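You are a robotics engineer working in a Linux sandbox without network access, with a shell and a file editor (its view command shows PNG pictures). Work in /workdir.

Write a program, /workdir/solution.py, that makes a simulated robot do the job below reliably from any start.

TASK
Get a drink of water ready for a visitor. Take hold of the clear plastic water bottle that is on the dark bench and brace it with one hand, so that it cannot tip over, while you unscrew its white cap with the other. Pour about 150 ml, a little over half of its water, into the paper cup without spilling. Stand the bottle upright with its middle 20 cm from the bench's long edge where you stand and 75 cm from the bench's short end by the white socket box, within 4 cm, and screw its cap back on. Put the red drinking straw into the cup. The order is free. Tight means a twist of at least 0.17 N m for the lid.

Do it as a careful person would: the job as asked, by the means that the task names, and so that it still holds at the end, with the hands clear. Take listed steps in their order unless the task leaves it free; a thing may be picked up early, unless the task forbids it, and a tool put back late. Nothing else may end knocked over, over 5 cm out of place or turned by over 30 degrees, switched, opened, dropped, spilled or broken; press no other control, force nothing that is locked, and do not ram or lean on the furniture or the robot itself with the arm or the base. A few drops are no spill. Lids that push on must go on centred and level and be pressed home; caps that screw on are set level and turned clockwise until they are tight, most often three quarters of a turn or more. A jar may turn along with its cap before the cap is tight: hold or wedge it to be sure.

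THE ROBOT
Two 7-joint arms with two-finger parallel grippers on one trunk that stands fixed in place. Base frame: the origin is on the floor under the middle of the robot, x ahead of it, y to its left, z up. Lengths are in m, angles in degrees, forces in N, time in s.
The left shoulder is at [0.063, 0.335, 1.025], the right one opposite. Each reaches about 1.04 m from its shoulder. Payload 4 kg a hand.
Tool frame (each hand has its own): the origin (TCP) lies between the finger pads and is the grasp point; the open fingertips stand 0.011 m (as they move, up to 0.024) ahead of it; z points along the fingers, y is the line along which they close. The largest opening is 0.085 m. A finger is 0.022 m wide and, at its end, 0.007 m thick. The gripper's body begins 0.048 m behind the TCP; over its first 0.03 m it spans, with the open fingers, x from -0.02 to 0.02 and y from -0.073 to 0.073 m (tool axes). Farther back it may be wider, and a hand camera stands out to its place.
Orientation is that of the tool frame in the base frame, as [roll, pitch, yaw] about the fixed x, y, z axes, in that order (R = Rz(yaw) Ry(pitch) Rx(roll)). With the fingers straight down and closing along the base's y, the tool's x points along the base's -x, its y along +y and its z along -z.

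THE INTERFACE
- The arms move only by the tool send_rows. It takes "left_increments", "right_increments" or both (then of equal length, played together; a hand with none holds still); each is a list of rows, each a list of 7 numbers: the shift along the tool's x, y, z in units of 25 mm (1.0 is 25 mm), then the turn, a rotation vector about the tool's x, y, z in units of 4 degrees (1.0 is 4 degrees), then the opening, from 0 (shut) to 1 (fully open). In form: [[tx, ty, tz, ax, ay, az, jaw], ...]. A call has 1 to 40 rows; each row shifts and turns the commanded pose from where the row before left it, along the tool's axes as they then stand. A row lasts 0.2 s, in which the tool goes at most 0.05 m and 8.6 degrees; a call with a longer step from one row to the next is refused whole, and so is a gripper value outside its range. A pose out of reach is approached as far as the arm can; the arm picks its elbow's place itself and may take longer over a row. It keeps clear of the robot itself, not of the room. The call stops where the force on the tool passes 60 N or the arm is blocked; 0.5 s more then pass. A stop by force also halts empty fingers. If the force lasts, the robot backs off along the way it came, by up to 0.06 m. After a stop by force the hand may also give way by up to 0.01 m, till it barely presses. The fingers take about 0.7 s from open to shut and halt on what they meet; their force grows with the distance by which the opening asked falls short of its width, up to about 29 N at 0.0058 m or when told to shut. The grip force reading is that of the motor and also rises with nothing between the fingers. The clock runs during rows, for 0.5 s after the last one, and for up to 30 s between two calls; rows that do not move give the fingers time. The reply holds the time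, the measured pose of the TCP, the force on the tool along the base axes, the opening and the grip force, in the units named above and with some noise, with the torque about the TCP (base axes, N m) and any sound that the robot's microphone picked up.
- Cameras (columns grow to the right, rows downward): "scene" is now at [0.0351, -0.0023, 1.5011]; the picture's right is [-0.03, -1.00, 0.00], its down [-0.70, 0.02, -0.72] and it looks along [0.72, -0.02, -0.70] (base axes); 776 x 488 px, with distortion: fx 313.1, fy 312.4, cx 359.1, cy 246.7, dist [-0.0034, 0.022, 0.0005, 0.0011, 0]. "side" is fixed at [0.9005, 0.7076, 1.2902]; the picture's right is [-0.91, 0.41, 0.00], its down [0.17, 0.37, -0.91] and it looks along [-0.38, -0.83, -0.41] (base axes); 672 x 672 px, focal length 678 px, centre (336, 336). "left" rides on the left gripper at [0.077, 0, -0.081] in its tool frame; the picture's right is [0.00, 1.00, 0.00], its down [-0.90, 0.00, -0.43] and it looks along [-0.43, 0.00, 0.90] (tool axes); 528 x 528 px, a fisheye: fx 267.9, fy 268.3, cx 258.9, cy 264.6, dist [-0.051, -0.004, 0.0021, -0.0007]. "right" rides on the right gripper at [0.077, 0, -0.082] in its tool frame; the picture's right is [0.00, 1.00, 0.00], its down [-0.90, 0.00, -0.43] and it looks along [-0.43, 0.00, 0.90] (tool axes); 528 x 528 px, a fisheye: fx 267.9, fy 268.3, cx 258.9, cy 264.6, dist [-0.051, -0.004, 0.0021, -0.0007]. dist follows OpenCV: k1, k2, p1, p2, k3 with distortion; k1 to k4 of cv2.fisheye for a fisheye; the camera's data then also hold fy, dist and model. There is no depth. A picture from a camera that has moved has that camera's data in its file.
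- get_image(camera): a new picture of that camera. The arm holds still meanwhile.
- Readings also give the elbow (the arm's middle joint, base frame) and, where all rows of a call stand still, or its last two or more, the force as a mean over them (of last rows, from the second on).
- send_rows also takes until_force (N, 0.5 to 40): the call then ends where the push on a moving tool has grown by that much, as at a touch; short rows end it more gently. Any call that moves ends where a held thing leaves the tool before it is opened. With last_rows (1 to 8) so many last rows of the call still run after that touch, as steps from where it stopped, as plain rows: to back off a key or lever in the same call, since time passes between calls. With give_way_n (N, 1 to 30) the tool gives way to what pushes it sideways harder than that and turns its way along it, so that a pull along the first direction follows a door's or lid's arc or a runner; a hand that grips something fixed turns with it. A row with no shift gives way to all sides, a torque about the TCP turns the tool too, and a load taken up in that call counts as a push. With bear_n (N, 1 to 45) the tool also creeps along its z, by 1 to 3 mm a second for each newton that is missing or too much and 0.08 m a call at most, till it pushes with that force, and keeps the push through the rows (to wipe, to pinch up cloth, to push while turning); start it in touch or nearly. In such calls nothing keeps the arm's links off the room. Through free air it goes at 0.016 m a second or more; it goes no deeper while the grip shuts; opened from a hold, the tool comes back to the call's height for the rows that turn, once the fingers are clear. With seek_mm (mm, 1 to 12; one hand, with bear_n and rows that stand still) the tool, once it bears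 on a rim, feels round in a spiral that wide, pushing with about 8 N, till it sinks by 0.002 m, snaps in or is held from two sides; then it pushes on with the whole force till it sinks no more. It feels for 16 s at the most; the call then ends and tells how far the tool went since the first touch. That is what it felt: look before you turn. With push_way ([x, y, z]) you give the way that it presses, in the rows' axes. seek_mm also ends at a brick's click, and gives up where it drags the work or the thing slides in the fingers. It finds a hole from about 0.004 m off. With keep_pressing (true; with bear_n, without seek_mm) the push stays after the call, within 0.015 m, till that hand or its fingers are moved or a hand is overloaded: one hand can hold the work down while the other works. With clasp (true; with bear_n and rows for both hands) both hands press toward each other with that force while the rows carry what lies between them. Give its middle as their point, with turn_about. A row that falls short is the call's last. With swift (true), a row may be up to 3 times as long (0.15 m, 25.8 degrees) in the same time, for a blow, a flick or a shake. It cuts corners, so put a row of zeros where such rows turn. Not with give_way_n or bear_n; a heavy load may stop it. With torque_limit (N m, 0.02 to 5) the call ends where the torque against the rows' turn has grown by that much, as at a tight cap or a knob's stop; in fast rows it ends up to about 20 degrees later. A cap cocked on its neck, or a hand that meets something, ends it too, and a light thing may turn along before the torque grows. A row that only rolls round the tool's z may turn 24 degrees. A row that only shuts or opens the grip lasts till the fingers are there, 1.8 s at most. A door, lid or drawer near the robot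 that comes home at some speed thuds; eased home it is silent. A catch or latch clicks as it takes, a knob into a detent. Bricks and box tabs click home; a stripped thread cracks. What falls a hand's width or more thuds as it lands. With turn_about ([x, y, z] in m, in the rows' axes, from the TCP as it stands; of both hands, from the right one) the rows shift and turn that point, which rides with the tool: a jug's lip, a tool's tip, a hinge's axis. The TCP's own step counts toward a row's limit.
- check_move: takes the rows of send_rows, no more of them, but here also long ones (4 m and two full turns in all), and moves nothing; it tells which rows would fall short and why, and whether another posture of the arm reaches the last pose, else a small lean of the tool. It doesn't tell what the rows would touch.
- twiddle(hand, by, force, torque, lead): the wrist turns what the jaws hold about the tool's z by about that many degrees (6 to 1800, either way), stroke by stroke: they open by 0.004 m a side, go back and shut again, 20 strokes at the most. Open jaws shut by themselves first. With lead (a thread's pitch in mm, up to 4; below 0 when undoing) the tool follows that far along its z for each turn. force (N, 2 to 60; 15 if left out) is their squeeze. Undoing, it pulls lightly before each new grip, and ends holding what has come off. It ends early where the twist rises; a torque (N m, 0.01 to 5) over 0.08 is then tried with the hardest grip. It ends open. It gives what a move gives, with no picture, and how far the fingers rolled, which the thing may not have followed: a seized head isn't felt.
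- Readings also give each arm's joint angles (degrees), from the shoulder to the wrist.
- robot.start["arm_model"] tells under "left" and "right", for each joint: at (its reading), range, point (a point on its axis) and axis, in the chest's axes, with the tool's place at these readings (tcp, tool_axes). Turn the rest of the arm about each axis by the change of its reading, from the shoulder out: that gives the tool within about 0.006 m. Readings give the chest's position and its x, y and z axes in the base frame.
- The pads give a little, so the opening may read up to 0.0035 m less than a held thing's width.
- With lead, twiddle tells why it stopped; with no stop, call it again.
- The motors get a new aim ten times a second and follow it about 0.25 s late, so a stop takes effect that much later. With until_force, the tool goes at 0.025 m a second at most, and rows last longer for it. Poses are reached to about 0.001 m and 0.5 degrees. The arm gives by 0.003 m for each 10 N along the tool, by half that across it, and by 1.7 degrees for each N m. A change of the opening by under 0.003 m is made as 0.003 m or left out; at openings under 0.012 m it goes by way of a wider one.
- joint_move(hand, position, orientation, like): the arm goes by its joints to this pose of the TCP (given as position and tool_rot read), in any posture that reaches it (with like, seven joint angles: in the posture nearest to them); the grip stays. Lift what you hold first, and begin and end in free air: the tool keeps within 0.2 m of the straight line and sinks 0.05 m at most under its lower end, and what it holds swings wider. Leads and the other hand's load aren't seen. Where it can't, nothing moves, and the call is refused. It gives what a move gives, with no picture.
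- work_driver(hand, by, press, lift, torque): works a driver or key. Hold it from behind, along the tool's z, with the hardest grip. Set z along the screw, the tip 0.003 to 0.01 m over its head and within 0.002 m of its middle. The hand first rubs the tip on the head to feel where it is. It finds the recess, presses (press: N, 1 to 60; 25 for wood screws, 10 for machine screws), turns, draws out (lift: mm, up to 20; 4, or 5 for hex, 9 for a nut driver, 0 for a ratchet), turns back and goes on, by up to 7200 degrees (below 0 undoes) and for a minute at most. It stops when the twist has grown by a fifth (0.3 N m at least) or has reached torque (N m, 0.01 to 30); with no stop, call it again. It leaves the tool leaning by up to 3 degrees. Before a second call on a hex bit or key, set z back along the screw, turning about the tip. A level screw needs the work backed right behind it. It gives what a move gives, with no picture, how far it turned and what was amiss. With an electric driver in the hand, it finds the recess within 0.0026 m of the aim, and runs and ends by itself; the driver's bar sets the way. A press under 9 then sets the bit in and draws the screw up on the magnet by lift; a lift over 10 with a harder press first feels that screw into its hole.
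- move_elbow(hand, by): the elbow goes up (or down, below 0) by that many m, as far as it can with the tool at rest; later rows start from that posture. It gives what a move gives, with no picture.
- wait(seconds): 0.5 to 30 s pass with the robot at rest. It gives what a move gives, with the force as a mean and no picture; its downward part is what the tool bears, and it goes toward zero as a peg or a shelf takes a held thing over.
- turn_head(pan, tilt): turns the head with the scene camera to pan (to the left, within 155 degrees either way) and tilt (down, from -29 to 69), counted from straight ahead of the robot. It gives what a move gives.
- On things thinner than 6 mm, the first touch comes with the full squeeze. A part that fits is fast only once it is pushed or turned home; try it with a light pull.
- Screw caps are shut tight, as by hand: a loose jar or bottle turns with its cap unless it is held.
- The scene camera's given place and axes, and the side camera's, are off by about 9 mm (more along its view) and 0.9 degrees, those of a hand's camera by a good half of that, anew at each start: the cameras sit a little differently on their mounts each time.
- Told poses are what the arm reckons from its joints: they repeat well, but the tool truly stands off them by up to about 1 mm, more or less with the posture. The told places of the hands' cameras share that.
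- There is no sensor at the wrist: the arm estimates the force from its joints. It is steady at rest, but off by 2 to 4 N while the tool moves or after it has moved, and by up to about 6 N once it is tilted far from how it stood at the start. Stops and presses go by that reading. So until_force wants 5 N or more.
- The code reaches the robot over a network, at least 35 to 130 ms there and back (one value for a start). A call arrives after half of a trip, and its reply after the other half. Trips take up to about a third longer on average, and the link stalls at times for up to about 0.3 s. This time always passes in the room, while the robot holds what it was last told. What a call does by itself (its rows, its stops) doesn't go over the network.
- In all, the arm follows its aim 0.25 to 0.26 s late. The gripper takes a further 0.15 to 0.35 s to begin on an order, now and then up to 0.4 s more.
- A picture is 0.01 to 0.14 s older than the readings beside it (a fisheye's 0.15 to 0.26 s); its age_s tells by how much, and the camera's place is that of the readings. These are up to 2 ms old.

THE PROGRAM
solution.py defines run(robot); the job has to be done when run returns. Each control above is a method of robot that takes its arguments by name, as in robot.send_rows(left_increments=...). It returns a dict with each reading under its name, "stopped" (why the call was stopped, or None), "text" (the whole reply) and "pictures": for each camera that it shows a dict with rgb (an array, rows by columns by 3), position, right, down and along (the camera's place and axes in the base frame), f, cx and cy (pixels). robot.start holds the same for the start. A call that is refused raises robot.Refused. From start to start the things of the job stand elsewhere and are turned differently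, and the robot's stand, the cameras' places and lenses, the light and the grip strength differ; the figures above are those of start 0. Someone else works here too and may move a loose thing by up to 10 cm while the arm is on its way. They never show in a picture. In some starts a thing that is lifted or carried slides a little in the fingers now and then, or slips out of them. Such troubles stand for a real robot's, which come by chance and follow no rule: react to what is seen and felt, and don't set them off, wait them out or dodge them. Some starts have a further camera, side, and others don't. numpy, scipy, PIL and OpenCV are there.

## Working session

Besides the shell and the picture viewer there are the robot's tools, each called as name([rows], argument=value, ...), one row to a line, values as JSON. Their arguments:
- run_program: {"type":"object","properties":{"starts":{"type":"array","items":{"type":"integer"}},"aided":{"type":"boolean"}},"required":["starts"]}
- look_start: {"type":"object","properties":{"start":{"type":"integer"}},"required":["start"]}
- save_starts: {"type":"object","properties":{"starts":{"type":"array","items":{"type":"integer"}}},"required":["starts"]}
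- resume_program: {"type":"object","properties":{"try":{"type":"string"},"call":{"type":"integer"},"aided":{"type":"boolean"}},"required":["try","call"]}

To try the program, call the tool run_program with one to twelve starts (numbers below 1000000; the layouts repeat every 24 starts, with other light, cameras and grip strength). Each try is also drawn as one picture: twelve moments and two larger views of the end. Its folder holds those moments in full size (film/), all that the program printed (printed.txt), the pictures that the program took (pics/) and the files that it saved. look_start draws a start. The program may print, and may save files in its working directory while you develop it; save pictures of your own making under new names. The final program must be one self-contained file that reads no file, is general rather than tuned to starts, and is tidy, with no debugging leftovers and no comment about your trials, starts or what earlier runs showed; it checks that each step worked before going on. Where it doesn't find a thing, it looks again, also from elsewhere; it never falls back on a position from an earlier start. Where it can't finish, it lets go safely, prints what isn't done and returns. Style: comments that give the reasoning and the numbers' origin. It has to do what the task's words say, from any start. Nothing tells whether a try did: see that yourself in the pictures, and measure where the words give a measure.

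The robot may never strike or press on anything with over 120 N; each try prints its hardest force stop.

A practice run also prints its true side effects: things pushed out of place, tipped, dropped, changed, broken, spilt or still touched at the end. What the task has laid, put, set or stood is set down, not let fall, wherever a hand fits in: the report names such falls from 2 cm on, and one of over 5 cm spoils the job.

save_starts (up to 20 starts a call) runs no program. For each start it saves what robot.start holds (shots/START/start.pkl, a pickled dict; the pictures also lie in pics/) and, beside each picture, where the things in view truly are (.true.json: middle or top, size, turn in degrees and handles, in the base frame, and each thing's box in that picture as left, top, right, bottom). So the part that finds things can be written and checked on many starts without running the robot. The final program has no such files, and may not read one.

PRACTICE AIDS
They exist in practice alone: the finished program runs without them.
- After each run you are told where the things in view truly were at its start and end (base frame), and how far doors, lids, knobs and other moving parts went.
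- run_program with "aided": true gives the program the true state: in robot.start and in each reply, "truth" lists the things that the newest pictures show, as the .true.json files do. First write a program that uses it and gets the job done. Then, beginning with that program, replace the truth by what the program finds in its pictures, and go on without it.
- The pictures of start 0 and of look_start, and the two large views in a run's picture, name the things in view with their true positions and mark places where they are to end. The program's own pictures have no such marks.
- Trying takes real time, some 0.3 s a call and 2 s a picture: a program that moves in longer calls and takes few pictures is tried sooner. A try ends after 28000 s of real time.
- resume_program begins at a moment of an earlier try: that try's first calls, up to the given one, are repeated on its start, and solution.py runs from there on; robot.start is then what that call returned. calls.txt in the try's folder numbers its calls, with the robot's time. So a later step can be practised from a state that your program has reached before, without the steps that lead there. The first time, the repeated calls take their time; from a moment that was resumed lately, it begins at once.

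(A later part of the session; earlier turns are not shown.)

View /workdir/v/a.png

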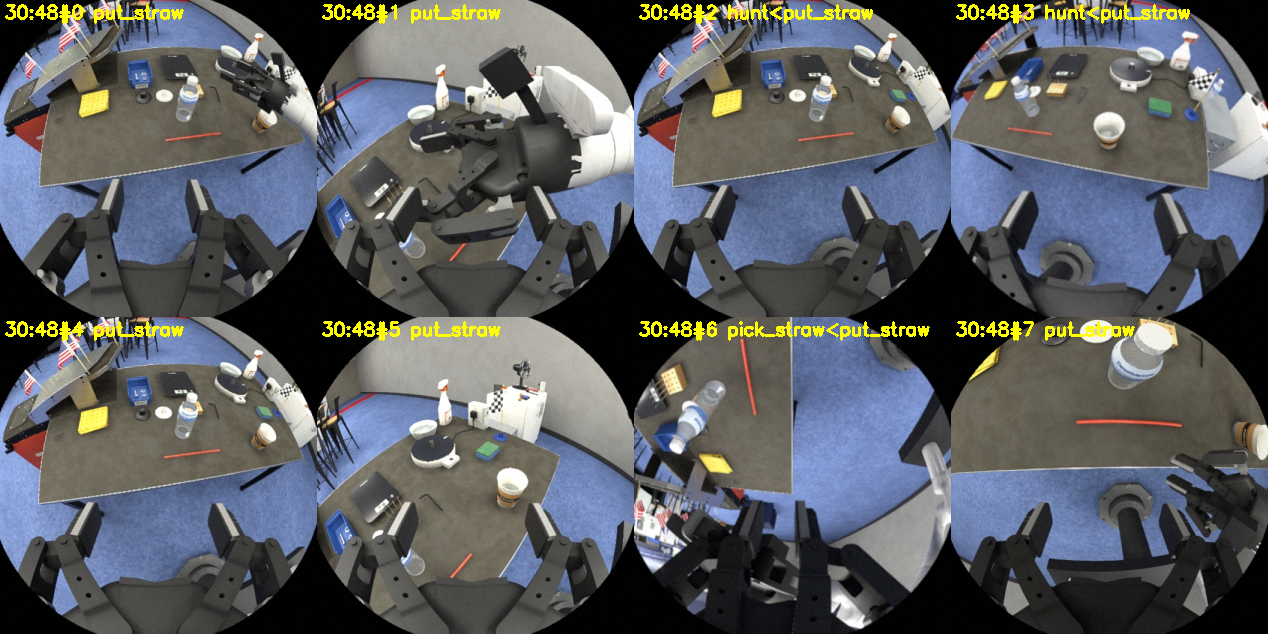

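```bash
cd /workdir && ls && cat build.sh && wc -l dev/p*.py && cat dev/p4_job.py
```

```text
build.sh
crop.py
dev
mont.py
pics
runs
shots
solution.py
start0
summ.py
v
#!/bin/bash
# build.sh [dev|final] [extra files]
cd /workdir; cat dev/p1_geometry.py dev/p2_seeing.py dev/p3_rig.py dev/p4_job.py > dev/final.py
cp dev/final.py solution.py
if [ "$1" != final ]; then cat dev/log2.py >> solution.py; fi
shift; for f in "$@"; do cat $f >> solution.py; done
python3 -c "import ast;ast.parse(open('solution.py').read())" && wc -l solution.py
  164 dev/p1_geometry.py
  272 dev/p2_seeing.py
   94 dev/p3_rig.py
  676 dev/p4_job.py
  192 dev/proto.py
 1398 total
# ----------------------------------------------------------------------------------------------- the job

OTHER = {'left': 'right', 'right': 'left'}
# Poses to look over the bench from, 0.4 m above it and short of its edge; the later ones are second looks.
LOOKOUTS = {hand: [(np.array([0.52, y, 1.2]), aim(yaw, 45)) for y, yaw in stands]
            for hand, stands in (('left', ((0.33, -10), (0.15, -20), (0.45, -25))),
                                 ('right', ((-0.22, 10), (-0.40, 10), (-0.32, -10))))}
# Scores from which a thing counts as seen: under what it gives in a poor view, over what the bare bench gives.
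SEEN = {find_bottle: 0.45, find_cup: 0.38}
# A thing may have been moved by 0.1 m since it was last seen; it is sought a little farther round than that.
NEARBY = (0.13, 0.13)
CARRY_H = 0.035     # of the bottle's foot: clear of the straw even after a slide, and too low for a harmful fall
CAP_DEPTH = 0.010   # the cap's top lies this far ahead of the TCP, so that the fingertips just cover its side
STRAW_TIP = 0.165   # from the grip to the straw's lower end: the fingers then stay well above the cup's lip


class Job:
    """The steps of the job. Each looks at how things stand first, so it can be run again after a mishap."""

    def __init__(self, robot):
        self.rig = Rig(robot)
        self.edge = self.end = None                   # x of the bench's near edge, y of its right end
        self.bottle = self.cup = self.straw = None    # as last seen; the straw by its two ends
        self.slide = 0.0                              # how far the held bottle has slid down in the jaws
        self.grip_reading = None                      # grip_height() as it read when the bottle was taken
        self.in_hand = dict.fromkeys(SHOULDER)
        self.rest = {}                                # the pose in which a hand can lay down its cap or straw
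        self.standing = True                          # whether the bottle's foot is on the bench

    # ---- finding things

    def bench_zone(self):
        """Middle and half size of the part of the bench that the arms can reach."""
        return np.array([self.edge + 0.21, self.end + 0.65]), (0.2, 0.62)

    def pick_out(self, find, views):
        """A thing's place anywhere on the bench, or None. A look-alike off the bench seems to stand at
        a different place in each view, so each view's best place is scored in all of them."""
        leads = [find(view, *self.bench_zone())[0] for view in views]
        fits = max(([find(view, lead, (0.03, 0.03)) for view in views] for lead in leads),
                   key=lambda fits: sum(quality for _, quality in fits))
        good = [(apart(place, view.origin), k) for k, (view, (place, quality)) in enumerate(zip(views, fits))
                if quality > SEEN[find]]
        return fits[min(good)[1]][0] if good else None

    def straw_on_bench(self, view, least=STRAW_L - 0.03):
        centre, span = self.bench_zone()
        return find_straw(view, at(centre, STRAW_R), np.eye(3), span, least)

    def pick_out_straw(self, views):
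        return next((ends for ends in map(self.straw_on_bench, views) if ends is not None), None)

    def hunt(self, name, find):
        """Look from one set of lookouts after another, with the hands that are free to, till find succeeds."""
        hands = [hand for hand in SHOULDER if self.in_hand[hand] != 'bottle']
        for k in range(len(LOOKOUTS['left'])):
            for hand in hands:
                self.rise(hand)
                self.rig.travel(hand, LOOKOUTS[hand][k])
            found = find([self.rig.look(hand) for hand in hands])
            if found is not None:
                return found
        raise Failure(f'the {name} is nowhere to be seen')

    def rise(self, hand):
        """Bring a hand up over all that stands on the bench, and a little back, before a long way."""
        p, R = self.rig.pose(hand)
        if p[2] < BENCH_Z + 0.28:
            self.rig.move(hand, (at(p - 0.04 * heading(radial(hand, p)), 0.3), R))

    def sight(self, find, view, place, span=NEARBY):
        """A thing's place in one view, near where it was last seen, or None."""
        place, quality = find(view, place, span)
        return place if quality > SEEN[find] else None

    def survey(self):
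        """Measure the bench, and find bottle, cup and straw."""
        def everything(views):
            left, right = views
            if len(self.rig.cameras) < 2:
                return None
            if self.edge is None:
                self.edge = find_border(left, (0.7, left.origin[1]), heading(0), 0.5)
            if self.end is None and self.edge is not None:
                self.end = find_border(right, (self.edge + 0.17, -0.6), heading(90), 0.28)
            if self.end is None:
                return None
            if self.bottle is None:
                self.bottle = self.pick_out(find_bottle, views)
            if self.cup is None:
                self.cup = self.pick_out(find_cup, views)
            if self.straw is None:
                self.straw = self.pick_out_straw(views)
            return None if any(thing is None for thing in (self.bottle, self.cup, self.straw)) else True

        self.hunt('bench, bottle, cup or straw', everything)

    # ---- handling the bottle

    def posts(self, with_bottle=False):
        return [(self.cup, CUP_R, CUP_H)] + [(self.bottle, BOTTLE_R, CAP_TOP)] * with_bottle

    def plan_grasp(self):
        """Poses high before, level before and round the bottle, on a way that passes the cup.

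        The hand comes level if it can; dipped, its wrist passes over a cup that stands in the way.
        """
        straight, plans = radial('right', self.bottle), []
        for dip, yaw in itertools.product((0, 15, 30), straight + np.arange(-50, 51, 5)):
            grasp = at(self.bottle, GRIP_H), aim(yaw)
            near = grasp[0] - 0.1 * heading(yaw), aim(yaw, dip)
            high = near[0] + 0.22 * UP - 0.04 * heading(yaw), aim(yaw, 2)   # dead level, roll and yaw are one
            way = fill_in([high, near, grasp], 0.03, 10)
            room, spare = clearance(way, hand_balls(FULL_OPEN), self.posts()), slack('right', way)
            if room > 0.008 and spare > 0:
                merit = min(room, 0.035) + min(spare, 0.02) - 1e-4 * abs(yaw - straight) - 3e-4 * dip
                plans.append((merit, high, near, grasp))
        if not plans:
            raise Failure('the hand has no free way to the bottle')
        return max(plans, key=lambda plan: plan[0])[1:]

    def take_bottle(self):
        """Come down before the bottle and take it, looking again at each stage in case it has been moved."""
        rig = self.rig
        if self.in_hand['right'] == 'bottle':
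            return
        for _ in range(4):
            if self.bottle is None:
                self.bottle = self.hunt('bottle', lambda views: self.pick_out(find_bottle, views))
            high, near, grasp = self.plan_grasp()
            bottle, cup = self.bottle, self.cup
            self.rise('right')
            # Low and level, the wrist is bent upward; rows can't take it there from the other bend.
            rig.travel('right', high, wrist=-1)
            for stage in (None, ((high[0] + near[0]) / 2, high[1]), near):
                if stage:
                    rig.move('right', stage)
                view = rig.look('right')
                self.bottle = self.sight(find_bottle, view, self.bottle)
                seen, quality = find_cup(view, self.cup, NEARBY)
                if quality > 0.5:       # the cup is often out of sight from here, so only a clear sighting counts
                    self.cup = seen
                if self.bottle is None or apart(self.bottle, bottle) > 0.015 or apart(self.cup, cup) > 0.02:
                    break
            else:
                rig.move('right', (at(self.bottle, GRIP_H), grasp[1]), step=0.015)
                self.close_on_bottle()
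                return
        raise Failure('the bottle is never where it was last seen')

    def close_on_bottle(self):
        """With the open jaws round the standing bottle: centre them on it, so as not to tilt it, and close."""
        rig = self.rig
        p, R = rig.pose('right')
        self.bottle = self.sight(find_bottle, rig.look('right'), p, (0.03, 0.03))
        if self.bottle is None:
            raise Failure('the bottle is not between the fingers')
        rig.move('right', (at(self.bottle, GRIP_H), aim(bearing(R[:, 2]))), step=0.01)
        rig.grip('right', HOLD)
        self.in_hand['right'], self.standing, self.slide = 'bottle', True, 0.0
        self.feel_bottle()
        self.grip_reading = grip_height(rig.look('right'))

    def feel_bottle(self):
        """The bottle keeps the jaws some 3 mm wider than asked and pushes back; empty, they do neither."""
        if self.rig.width('right') < HOLD + 0.001 or self.rig.squeeze('right') < 3:
            self.in_hand['right'], self.standing, self.bottle = None, True, None
            raise Failure('the bottle is not in the hand')

    def check_hold(self, limit=0.012):
        """Look how far the bottle has slid. Past the limit, its narrowing shoulder nears the pads.

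        As it slides it also tips toward the camera, so that its label seems to move 1.5 times as far.
        After a long slide the blue band is hidden by the hand, and what is found instead is much paler.
        """
        view = self.rig.look('right')
        self.feel_bottle()
        (height, blue), (first_height, first_blue) = grip_height(view), self.grip_reading
        slide = (height - first_height) / 1.5 if blue > 0.7 * first_blue else CARRY_H
        self.slide = max(slide, 0.0)
        if abs(slide) > limit:
            raise Failure('the bottle has slid in the fingers')
        return view

    def carry(self, goal, yaw, check=True):
        """Carry the bottle upright to over a place, as low as the cup allows, checking the hold on the way."""
        rig = self.rig
        p, R = rig.pose('right')
        start = bearing(R[:, 2])
        route = [(p, start), (goal, yaw)]
        beyond = p[0] - self.edge - FREE_DEPTH
        if beyond > 0.01 and self.standing:     # back out from among the exhibits the way the hand came in
            route.insert(1, (p - min(beyond / R[0, 2], 0.1) * R[:, 2], start))
        balls = np.vstack([hand_balls(HOLD), bottle_balls()])
        for lift in (CARRY_H, 0.06, 0.08, 0.11, CUP_H + CARRY_H):
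            way = [(at(place, GRIP_H + lift), aim(facing)) for place, facing in route]
            if clearance(fill_in(way), balls, self.posts()) > 0.012:
                break
        if lift > CARRY_H:
            way.append((at(goal, GRIP_H + CARRY_H), aim(yaw)))
        self.standing = False
        for k, (q, S) in enumerate(fill_in(way, 0.15, 90)):
            rig.move('right', (q + self.slide * UP, S), step=0.02 if k else 0.01, angle=5)
            if check and k:
                self.check_hold()
        rig.raise_elbow('right')

    def set_down(self):
        """Lower the bottle till it stands, and open the jaws."""
        self.rig.lower('right', GRIP_H - 0.004)
        self.rig.grip('right', FULL_OPEN)
        self.in_hand['right'], self.standing, self.bottle = None, True, self.rig.pose('right')[0][:2]

    def back_off(self):
        """Draw the open right hand back from the bottle and up."""
        rig = self.rig
        p, R = rig.pose('right')
        yaw = bearing(R[:, 2])
        for dip in (0, 15, 30):
            back = p - 0.1 * heading(yaw), aim(yaw, dip)
            if clearance(fill_in([(p, R), back]), hand_balls(FULL_OPEN), self.posts()) > 0.008:
                break
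        rig.move('right', back, step=0.015)
        rig.move('right', (at(back[0], 0.32), aim(yaw, 15)))

    def free_spot(self, near):
        """The place nearest to near where the bottle can stand: on the bench, off the straw, away from the cup."""
        line = np.linspace(*self.straw, 20)
        spots = [np.array([x, y]) for x in self.edge + np.linspace(0.05, FREE_DEPTH - 0.02, 7)
                 for y in near[1] + np.linspace(-0.3, 0.3, 25)]
        for spot in sorted([near[:2]] + spots, key=lambda spot: apart(spot, near)):
            pose = [(at(spot, GRIP_H), aim(radial('right', spot)))]
            if (0.04 < spot[0] - self.edge < FREE_DEPTH and min(apart(spot, point) for point in line) > BOTTLE_R + 0.012
                    and clearance(pose, hand_balls(FULL_OPEN), self.posts()) > 0.03 and slack('right', pose) > -0.005):
                return spot
        raise Failure('there is no free place for the bottle')

    def put_bottle_by(self):
        """Stand the held bottle at the nearest free place, whatever its hold is like."""
        if not self.standing:
            spot = self.free_spot(self.rig.pose('right')[0])
            self.carry(spot, radial('right', spot), check=False)
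        self.set_down()

    def brace_bottle(self):
        """Stand the bottle where both hands can work on it, and hold it there.

        Pointing down over the cap, the left hand reaches to x = 0.71 straight before its shoulder, and
        the right hand, level, just gets there too. The bottle is let go and taken anew, so that it
        stands plumb even if it has turned in the fingers.
        """
        self.take_bottle()
        station = self.free_spot(np.array([max(min(self.edge + 0.07, 0.706), self.edge + 0.042), 0.36]))
        if not self.standing or apart(self.bottle, station) > 0.02:
            self.carry(station, radial('right', station))
            self.set_down()
            self.close_on_bottle()

    # ---- the cap

    def sight_top(self, score, height):
        """The middle of the cap or neck, seen from two opposite sides so that the camera's error cancels."""
        rig, fits, views = self.rig, [], []
        rig.move('left', (at(self.bottle - (0.06, 0), CAP_TOP + 0.06), aim(0, 90)))
        for yaw in (-89, 89):
            rig.move('left', (at(self.bottle, CAP_TOP + 0.035) - 0.035 * heading(yaw), aim(yaw, 90)), angle=8)
            views.append(rig.look('left'))
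            fits.append(find_top(views[-1], score, height, self.bottle))
        (a, b), qualities = zip(*fits)
        rig.move('left', (at(self.bottle, CAP_TOP + 0.033), aim(0, 90)), angle=8)
        if min(qualities) < 0.3 or apart(a, b) > 0.012:
            raise Failure("the bottle's top can't be made out")
< truncated lines 298-396 >
... 0], -np.interp(tilt, (45, 75), (0, 25)))
        short = np.interp(tilt, (0, 45, 70), (0.16, 0.05, -0.002))
        down = np.linspace(-BOTTLE_H, 0, 60)
        radius = np.interp(down + BOTTLE_H, *BOTTLE_PROFILE.T)
        along = down * np.sin(angle) + radius * np.cos(angle) - short
        under = down * np.cos(angle) - radius * np.sin(angle)
        floor = np.where(along > -CUP_R - 0.012, CUP_H + 0.008, CARRY_H)
        mouth = at(self.cup, (floor - under).max()) - short * heading(yaw - 90)
        return mouth - (BOTTLE_H - GRIP_H - self.slide) * R[:, 0], R

    def tilt(self, start, end, angle=2.0):
        """Tilt the bottle along the way of pour_pose, by that angle a row."""
        tilts = np.linspace(start, end, int(abs(end - start) / 5) + 2)[1:]
        self.rig.move('right', *map(self.pour_pose, tilts), step=0.01, angle=angle)

    def come_to_cup(self):
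        """Bring the upright bottle beside the cup in two stages, each turned so as to see the cup past it."""
        stages = [(0.08, 25), (0.0, 20)]
        for _ in range(6):
            gap, aside = stages[0]
            planned, yaw = self.cup, self.pour_yaw()
            self.carry(self.pour_pose(0)[0] + gap * heading(yaw + 90), yaw - aside)
            # Past 7 mm of slide the bottle has tipped by some 3 degrees, and its mouth would stray.
            cup = self.sight(find_cup, self.check_hold(0.007), self.cup)
            self.cup = self.hunt('cup', lambda views: self.pick_out(find_cup, views)) if cup is None else cup
            if cup is not None and apart(cup, planned) < 0.03:
                stages.pop(0)
                if not stages:
                    return
        raise Failure("the cup can't be seen from beside it")

    def gauge_cup(self):
        """At 75 degrees nothing runs yet and the camera looks into the cup: the cup's exact place and content."""
        view = self.check_hold()
        foot, quality = fit_lip(view, find_cup(view, self.cup, (0.02, 0.02))[0])
        if quality < 0.35:
            raise Failure('the cup is not under the bottle')
        self.cup = foot[:2]
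        return foot, water_in_cup(view, foot, 2 * POUR_ML)

    def pour(self):
        """Tilt by small steps, reading the cup's water line after each.

        Once the water runs, each degree brings about 20 ml, of which some 8 ml are still to come when
        the line is read. The bottle is then tilted back and the line read at rest; if need be, more follows.
        """
        rig = self.rig
        self.take_bottle()
        self.come_to_cup()
        rig.move('right', self.pour_pose(0), step=0.012, angle=3)
        try:
            self.tilt(0, 75, angle=3)
            foot, ml = self.gauge_cup()
            tilt = 78
            for _ in range(3):
                ml = ml or 0
                if ml > POUR_ML - 14:
                    return
                reached, most = 75, ml + 30
                while ml < POUR_ML - 14 and tilt < 99:      # by 99 degrees the bottle is nearly empty
                    step = float(np.clip((POUR_ML - 8 - ml) / 22, 0.5, 2))
                    tilt, most = tilt + step, most + 35 * step
                    self.tilt(reached, tilt, angle=0.7 if reached > 75 else 1.5)
                    reached = tilt
                    seen = water_in_cup(rig.look('right', settle=2), foot, most)
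                    self.feel_bottle()
                    if seen:
                        ml, most = seen, seen + 30
                    elif ml or tilt > 91:                   # water must be in the cup by now, but it isn't seen
                        break
                self.tilt(reached, 75)
                rig.call('wait', seconds=1)
                foot, ml = self.gauge_cup()
                if ml is None:
                    raise Failure('no water shows in the cup')
            if ml < POUR_ML - 25:
                raise Failure(f'only {ml:.0f} ml came out')
        finally:
            self.tilt(float(np.degrees(np.arccos(np.clip(rig.pose('right')[1][2, 0], -1, 1)))), 0, angle=3)

    def stand_bottle(self):
        rig = self.rig
        goal = np.array([self.edge + FROM_EDGE, self.end + FROM_END])
        self.take_bottle()
        self.carry(goal, radial('right', goal))
        self.set_down()
        self.back_off()
        self.bottle = self.sight(find_bottle, rig.look('right'), goal)
        if self.bottle is None or apart(self.bottle, goal) > 0.02:
            raise Failure('the bottle does not stand at its place')

    # ---- the straw

    def plan_insertion(self, hand, tip, along):
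        """Merit and poses over and in the cup, for a straw with this tip and direction in the tool frame."""
        straight, plans = radial(hand, self.cup), []
        plumb = np.degrees(np.arctan2(along[2], -along[0]))     # the dip at which the straw hangs straight down
        for yaw, slant in itertools.product(straight + np.array([0, -15, 15]), (-20, -10, 0, 10, 20, 25)):
            R = aim(yaw, plumb - slant)
            # The tip ends 7 mm over the cup's floor, and off its middle so that a slanted straw clears the lip.
            inside = at(self.cup, CUP_FLOOR + 0.007) + 0.0008 * slant * heading(yaw) - R @ tip, R
            over = inside[0] - 0.145 * R @ along, R
            way = fill_in([over, inside], 0.04)
            room, spare = clearance(way, hand_balls(0.025), self.posts(True)), slack(hand, way)
            if room > 0.005 and spare > 0:
                merit = min(room, 0.025) + min(spare, 0.02) - 1e-4 * (abs(slant) + abs(yaw - straight))
                plans.append((merit, over, inside))
        return max(plans, key=lambda plan: plan[0], default=None)

    def straw_grip(self, ends, lean, roll):
        """The pose that takes the straw near ends[0], with the fingertips' lower corner on the bench.

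        The fingers lean toward the far end, so that the straw later hangs down from a hand that is
        nearly level.
        """
        along = unit(ends[1] - ends[0])
        R = turn(along, roll) @ aim(bearing(-along), 90 + lean)
        return at(ends[0] + (STRAW_L - STRAW_TIP) * along, 0) - R @ FINGERTIP, R

    def plan_straw(self):
        """The hand, the straw's ends (the upper one first) and the lean and roll that suit both pick and cup."""
        plans = []
        for hand, ends, lean, roll in itertools.product(SHOULDER, (self.straw, self.straw[::-1]), (25, 35), (0, 6, -6)):
            p, R = self.straw_grip(ends, lean, roll)
            way = fill_in([(p + (-0.04, 0, 0.07), R), (p, R)], 0.03)
            room, spare = clearance(way, hand_balls(0.025), self.posts(True)), slack(hand, way)
            if room > 0.008 and spare > 0:
                insertion = self.plan_insertion(hand, R.T @ (ends[1] - p), R.T @ unit(ends[1] - ends[0]))
                if insertion:
                    merit = insertion[0] + min(room, 0.02) + min(spare, 0.02) - 2e-3 * abs(roll) - 5e-4 * lean
                    plans.append((merit + 0.005 * (hand == 'left'), hand, ends, lean, roll))
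        if not plans:
            raise Failure('neither hand can bring the straw to the cup')
        return max(plans, key=lambda plan: plan[0])[1:]

    def watch_pose(self, hand):
        """Where a hand waits to see the other's straw over the cup: 0.28 m off, square to that one's reach.
        It points 25 degrees short of the cup, which spares its wrist; the fisheye sees the cup all the same."""
        side = 1 if hand == 'left' else -1
        away = radial(OTHER[hand], self.cup) + 90 * side
        return at(at(self.cup, 0) + 0.28 * heading(away), 0.34), aim(away + 180 + 25 * side, 20)

    def pick_straw(self, hand, ends, lean, roll):
        """Take the straw up off the bench; gives its tip and direction in the tool frame."""
        rig = self.rig
        p, R = self.straw_grip(ends, lean, roll)
        high = p + (-0.12, 0, 0.3), R
        rig.travel(hand, high)
        rig.grip(hand, 0.025)
        for offset in ((-0.04, 0, 0.07), (0, 0, 0.012)):
            # From close by the fingers hide the far end; the near one and the direction are what counts.
            seen = self.straw_on_bench(rig.look(hand), least=0.12)
            if seen is not None and (seen[1] - seen[0]) @ (ends[1] - ends[0]) < 0:
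                seen = seen[::-1]
            if seen is None or apart(seen[0], ends[0]) > 0.03:
                raise Failure('the straw is not where it was')
            ends = np.array([seen[0], seen[0] + STRAW_L * unit(seen[1] - seen[0])])
            p, R = self.straw_grip(ends, lean, roll)
            rig.move(hand, (p + offset, R), step=0.02)

        # The fingertips find the bench and then rise a hair, so as not to stick on it and close with a jerk.
        rig.lower(hand, p[2] - BENCH_Z - 0.006)
        rig.shift(hand, 0.0015 * UP)
        # The straw is a thin tube: it is held from about 6 mm down and crushed under 4.6 mm. The jaws land
        # by chance up to 1 mm off what is asked, so they ask for what is safe till one closing holds.
        for _ in range(15):
            rig.grip(hand, 0.0059)
            if rig.light_squeeze(hand) > 1:
                break
            rig.grip(hand, 0.014)
        else:
            raise Failure('the fingers did not get the straw')
        p, R = self.rest[hand] = rig.pose(hand)
        self.in_hand[hand] = 'straw'
        rig.shift(hand, (-0.02, 0, 0.03), step=0.01)
        rig.move(hand, high)
        return R.T @ (ends[1] - p), R.T @ unit(ends[1] - ends[0])

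    def feel_straw(self, hand):
        if self.rig.light_squeeze(hand) < 0.4:
            self.in_hand[hand] = None
            raise Failure('the straw has left the hand')

    def insert_straw(self, hand, tip, along):
        """Bring the straw over the cup, see from the side where its tip and the cup are, and put it in."""
        rig, settled = self.rig, False
        for _ in range(4):
            self.feel_straw(hand)
            plan = self.plan_insertion(hand, tip, along)
            if plan is None:
                raise Failure('the straw has turned too far in the fingers')
            _, over, inside = plan
            rig.move(hand, over)
            if settled:
                break
            rig.raise_elbow(hand)
            view = rig.look(OTHER[hand])
            seen, cup = held_straw(view, rig.pose(hand)), self.sight(find_cup, view, self.cup)
            if seen is None or cup is None:
                self.feel_straw(hand)
                raise Failure("the straw and the cup can't both be seen")
            settled = np.linalg.norm(seen[0] - tip) < 0.02 and apart(cup, self.cup) < 0.02
            (tip, along), self.cup = seen, cup
        else:
            raise Failure("the straw's tip can't be brought over the cup")
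        rig.move(hand, inside, step=0.015)
        rig.grip(hand, 0.04)
        self.in_hand[hand] = None
        rig.shift(hand, 0.02 * UP - 0.07 * inside[1][:, 2])
        rig.shift(hand, 0.1 * UP - 0.03 * inside[1][:, 2], step=0.025)

    def straw_in_cup(self, view):
        """Whether a red streak rises from the cup's mouth."""
        across = unit(np.cross(UP, at(self.cup, 0) - view.origin))
        ends = find_straw(view, at(self.cup, 0.16), (UP, across), (0.12, 0.15), 0.05)
        return ends is not None and min(apart(end, self.cup) for end in ends) < CUP_R

    def put_straw(self):
        rig = self.rig
        ends = self.straw_on_bench(rig.look('left'))
        self.straw = self.hunt('straw', self.pick_out_straw) if ends is None else ends
        hand, *grip = self.plan_straw()
        self.rise(OTHER[hand])
        rig.move(OTHER[hand], self.watch_pose(OTHER[hand]))
        cup = self.sight(find_cup, rig.look(OTHER[hand]), self.cup)
        self.cup = self.hunt('cup', lambda views: self.pick_out(find_cup, views)) if cup is None else cup
        if cup is None:
            raise Failure('the cup is not where it was')
        self.insert_straw(hand, *self.pick_straw(hand, *grip))
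        # Leaning toward one camera the straw is a mere dot, but then the other has it from the side.
        if not any(self.straw_in_cup(rig.look(camera)) for camera in (OTHER[hand], hand)):
            raise Failure('the straw does not stand in the cup')

    # ---- mishaps

    def lay_down(self, hand):
        """Lay the cap or the straw on the bench."""
        rig = self.rig
        p, R = self.rest[hand]
        if rig.pose(hand)[0][2] > BENCH_Z + 0.06:
            self.rise(hand)
            rig.move(hand, (p + (-0.12, 0, 0.28), R))
        rig.move(hand, (p + 0.02 * UP, R))
        rig.lower(hand, p[2] - BENCH_Z)
        rig.grip(hand, 0.045)
        self.in_hand[hand] = None
        self.rise(hand)

    def recover(self):
        """After a failed step: the straw laid down, the left hand away from the bottle, and the bottle
        standing, either in a fresh grip or with the right hand drawn back."""
        rig = self.rig
        for hand in SHOULDER:
            if self.in_hand[hand] == 'straw':
                self.lay_down(hand)
        if apart(rig.pose('left')[0], rig.pose('right')[0]) < 0.08:
            self.park_left()
        p, R = rig.pose('right')
        if self.in_hand['right'] == 'bottle':
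            self.put_bottle_by()
            self.close_on_bottle()
        elif p[2] < BENCH_Z + 0.15 and R[2, 0] > 0.8:
            rig.grip('right', FULL_OPEN)
            self.back_off()

    def let_go(self):
        """Set down whatever the hands still hold, and take them clear."""
        if self.in_hand['right'] == 'bottle':
            self.put_bottle_by()
            self.back_off()
        for hand in SHOULDER:
            if self.in_hand[hand] in ('cap', 'straw'):
                self.lay_down(hand)
            self.rise(hand)


def attempt(action, name):
    try:
        action()
    except Failure as why:
        print(f'While {name}: {why}.')
        return False
    return True


def run(robot):
    job = Job(robot)
    # Each step with its name and the step it can't do without. The straw comes last: it would be in the
    # way of the pouring, and could tip the cup while that is empty.
    steps = [(job.survey, 'finding the things', None),
             (job.open_bottle, 'opening the bottle', job.survey),
             (job.pour, 'pouring the water', job.open_bottle),
             (job.close_bottle, 'screwing the cap back on', job.open_bottle),
             (job.stand_bottle, 'standing the bottle at its place', job.survey),
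             (job.put_straw, 'putting the straw in the cup', job.survey)]
    undone = {}
    for step, name, needed in steps:
        undone[step] = name
        for _ in range(0 if needed in undone else 5):
            if attempt(step, name):
                del undone[step]
                break
            attempt(job.recover, 'recovering')
    if undone:
        attempt(job.let_go, 'letting go')
    print('Not done: ' + ', '.join(undone.values()) + '.' if undone else 'The drink is ready.')
```

```bash
cd /workdir && sed -n 283,400p dev/p4_job.py; cat dev/p3_rig.py
```

```text
        # The thread's pitch is 3 mm. The cap comes off within two turns, and the twiddle then ends holding it.
        rig.call('twiddle', hand='left', by=-900, force=20, torque=1.0, lead=-3)
        self.feel_cap()
        rig.opening['left'], self.in_hand['left'] = 0.0, 'cap'
        p, R = rig.pose('left')
        self.rest['left'] = at((p[0], p[1] + 0.17), CAP_H + CAP_DEPTH), aim(0, 90)
        rig.move('left', (at(p, CAP_TOP + 0.033), R), step=0.006)

    def park_left(self):
        """Take the left hand from over the bottle to beside it, unwinding its wrist on the way."""
        rig = self.rig
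        p, R = rig.pose('left')
        over = at(p, max(p[2] - BENCH_Z, CAP_TOP + 0.035))
        rig.move('left', (over, R), step=0.01)
        rig.move('left', (over + (-0.02, 0.08, 0), aim(bearing(R[:, 0]) / 2, 90)), (over + (-0.02, 0.1, 0), aim(0, 90)), angle=8)

    def open_bottle(self):
        rig = self.rig
        self.brace_bottle()
        if self.in_hand['left'] != 'cap':
            rig.opening['left'] = 0.05
            cap, _ = self.sight_top(cap_score, CAP_TOP)
            rig.move('left', (at(cap, CAP_TOP + 0.03), aim(0, 90)), (at(cap, CAP_TOP + CAP_DEPTH), aim(0, 90)), step=0.008)
            self.twist_off()
        self.park_left()
        self.feel_cap()

    def seat_cap(self, neck):
        """Set the cap down over the neck. Left on the rim, it would fall when the twiddle opens the jaws.

        It fits with under 1 mm to spare and then sits 5 mm lower than on the rim. How high that is depends
        on how deep it lies in the jaws, so the rim is touched first, well off the middle.
        """
        rig = self.rig

        def touch(place):
            rig.move('left', *[(at(p, CAP_TOP + 0.025), aim(0, 90)) for p in (rig.pose('left')[0], place)], step=0.006)
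            rig.lower('left', CAP_TOP - 0.004, force=5)
            return rig.pose('left')[0][2]

        def seated():
            return rig.pose('left')[0][2] < rim - 0.0035

        rim = touch(neck - (0.007, 0))
        for aside in ((0, 0), (0.004, 0), (-0.004, 0), (0, 0.004), (0, -0.004)):     # a seek covers 4 mm
            rim = max(rim, touch(neck + aside))
            if not seated() and not rig.send('left', np.zeros((3, 6)), bear_n=10, seek_mm=5):
                # The seek felt nothing and ended at its spiral's edge, perhaps with the bottle's top in tow.
                p, R = rig.pose('left')
                rig.move('left', (at(neck + aside, p[2] - BENCH_Z), R))
            if seated():
                return
        raise Failure('the cap does not go over the neck')

    def close_bottle(self):
        rig = self.rig
        self.feel_cap()
        self.brace_bottle()
        neck, views = self.sight_top(ring_score, NECK_RING[0])
        self.feel_cap()
        # The cap was taken centred; its fit in the picture is good to 3 mm, so only a greater shift counts.
        aside = np.mean([held_cap(view) for view in views])
        self.seat_cap(neck - (aside, 0) if abs(aside) > 0.003 else neck)
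        # 0.3 N m leaves a margin over the 0.17 that counts as tight.
        reply = rig.call('twiddle', hand='left', by=900, force=20, torque=0.3, lead=3)
        rig.opening['left'], self.in_hand['left'] = 0.05, None
        # The thread takes some 250 degrees; a cocked cap jams long before that.
        if 'twist' not in str(reply['stopped']) or reply['fingers rolled'] < 180:
            self.twist_off()
            raise Failure(f'the cap did not go on properly ({reply["stopped"]})')
        self.park_left()
        view = rig.look('left')
        cap, ring = (find_top(view, *top, self.bottle)[1] for top in ((cap_score, CAP_TOP), (ring_score, NECK_RING[0])))
        rig.move('left', LOOKOUTS['left'][0])
        if cap < ring + 0.15:
            raise Failure('the cap is not on the bottle')

    # ---- pouring

    def pour_yaw(self):
        """The way the hand points to pour; it rolls about this line, and the bottle's mouth swings to its right."""
        return max(5, radial('right', self.cup) + 8)

    def pour_pose(self, tilt):
        """The pose with the bottle tilted so far, its mouth on the way in to the middle of the cup and as low
        as can be: 8 mm over the lip where the bottle reaches over the cup, and its foot off the bench."""
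        yaw, angle = self.pour_yaw(), np.radians(tilt)
        # Late in the tilt the hand also turns about the bottle's axis, so that its wrist rises clear of the bench.
        R = turn(heading(yaw), tilt) @ aim(yaw) @ turn([1, 0, 0], -np.interp(tilt, (45, 75), (0, 25)))
        short = np.interp(tilt, (0, 45, 70), (0.16, 0.05, -0.002))
        down = np.linspace(-BOTTLE_H, 0, 60)
        radius = np.interp(down + BOTTLE_H, *BOTTLE_PROFILE.T)
        along = down * np.sin(angle) + radius * np.cos(angle) - short
        under = down * np.cos(angle) - radius * np.sin(angle)
        floor = np.where(along > -CUP_R - 0.012, CUP_H + 0.008, CARRY_H)
        mouth = at(self.cup, (floor - under).max()) - short * heading(yaw - 90)
        return mouth - (BOTTLE_H - GRIP_H - self.slide) * R[:, 0], R

    def tilt(self, start, end, angle=2.0):
        """Tilt the bottle along the way of pour_pose, by that angle a row."""
        tilts = np.linspace(start, end, int(abs(end - start) / 5) + 2)[1:]
        self.rig.move('right', *map(self.pour_pose, tilts), step=0.01, angle=angle)

    def come_to_cup(self):
        """Bring the upright bottle beside the cup in two stages, each turned so as to see the cup past it."""
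        stages = [(0.08, 25), (0.0, 20)]
        for _ in range(6):
            gap, aside = stages[0]
            planned, yaw = self.cup, self.pour_yaw()
            self.carry(self.pour_pose(0)[0] + gap * heading(yaw + 90), yaw - aside)
            # Past 7 mm of slide the bottle has tipped by some 3 degrees, and its mouth would stray.
            cup = self.sight(find_cup, self.check_hold(0.007), self.cup)
            self.cup = self.hunt('cup', lambda views: self.pick_out(find_cup, views)) if cup is None else cup
            if cup is not None and apart(cup, planned) < 0.03:
                stages.pop(0)
                if not stages:
                    return
        raise Failure("the cup can't be seen from beside it")
# ------------------------------------------------------------------------------------------------ moving

class Rig:
    """The robot's controls in terms of poses. A call that is refused or goes wrong raises Failure."""

    def __init__(self, robot):
        self.robot = robot
        self.now = robot.start
        self.opening = dict.fromkeys(SHOULDER, FULL_OPEN)
        self.cameras = {}

    def call(self, name, **arguments):
        try:
            reply = getattr(self.robot, name)(**arguments)
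        except self.robot.Refused as why:
            raise Failure(f'{name} was refused ({why})') from None
        if 'left_position' in reply:
            self.now = reply
        return reply

    def pose(self, hand):
        rotation = Rotation.from_euler('xyz', self.now[hand + '_tool_rot'], degrees=True)
        return np.array(self.now[hand + '_position']), rotation.as_matrix()

    def width(self, hand):
        return self.now[hand + '_grip_width']

    def squeeze(self, hand):
        return self.now[hand + '_grasp_force']

    def light_squeeze(self, hand):
        """The mean of four readings of the grip force, since each has some 0.4 N of noise."""
        return np.mean([self.call('wait', seconds=0.5)[hand + '_grasp_force'] for _ in range(4)])

    def send(self, hand, rows, **options):
        rows = [[float(v) for v in row] + [self.opening[hand] / FULL_OPEN] for row in rows]
        return self.call('send_rows', **{hand + '_increments': rows}, **options)['stopped']

    def follow(self, hand, way, step, angle, **options):
        """Go through poses in rows of at most that step and angle; tells why it was stopped, if it was."""
        poses = fill_in([self.pose(hand), *way], step, angle)
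        rows = [np.r_[R.T @ (q - p) / 0.025, Rotation.from_matrix(R.T @ S).as_rotvec(degrees=True) / 4]
                for (p, R), (q, S) in zip(poses, poses[1:])]
        for part in np.array_split(rows, -(-len(rows) // 40)):
            stopped = self.send(hand, part, **options)
            if stopped:
                return stopped
        return None

    def move(self, hand, *way, step=0.025, angle=6.0):
        """Go through poses in free air. A pose out of reach stops nothing, so the arrival is checked."""
        stopped = self.follow(hand, way, step, angle)
        (p, R), (q, S) = self.pose(hand), way[-1]
        if stopped or np.linalg.norm(q - p) > 0.015 or Rotation.from_matrix(R.T @ S).magnitude() > np.radians(4):
            raise Failure(f'the {hand} hand did not get where it was sent ({stopped or "out of reach"})')

    def shift(self, hand, by, step=0.015):
        p, R = self.pose(hand)
        self.move(hand, (p + by, R), step=step)

    def lower(self, hand, height, force=6):
        """Go gently straight down till something is touched, to that height at the most."""
        p, R = self.pose(hand)
        return self.follow(hand, [(at(p, height), R)], 0.003, 6, until_force=force)

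    def travel(self, hand, pose, wrist=0):
        """A long way high over the bench: by the joints, so as to end in a known posture, or else by rows."""
        try:
            self.call('joint_move', hand=hand, position=pose[0].tolist(), like=posture(hand, pose, wrist)[0],
                      orientation=Rotation.from_matrix(pose[1]).as_euler('xyz', degrees=True).tolist())
        except Failure:
            self.move(hand, pose)

    def raise_elbow(self, hand):
        """Rows let the elbow drift down and outward, toward the things on the bench; this puts it back."""
        top, elbow = posture(hand, self.pose(hand))[1], np.array(self.now[hand + '_elbow'])
        if np.linalg.norm(top - elbow) > 0.08:
            self.call('move_elbow', hand=hand, by=float(top[2] - elbow[2] + 0.01))

    def grip(self, hand, opening):
        self.opening[hand] = opening
        self.send(hand, [np.zeros(6)])

    def look(self, hand, settle=0.5):
        """A hand camera's view. Its picture lags the readings by up to 0.26 s, so the arm rests first."""
        self.call('wait', seconds=settle)
        picture = self.call('get_image', camera=hand)['pictures'][hand]
        if hand not in self.cameras and self.opening[hand] == FULL_OPEN:
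            *correction, quality = calibrate(picture, self.pose(hand))
            if quality > 0.35:
                self.cameras[hand] = correction
        return View(picture, self.pose(hand), *self.cameras.get(hand, ()))
```

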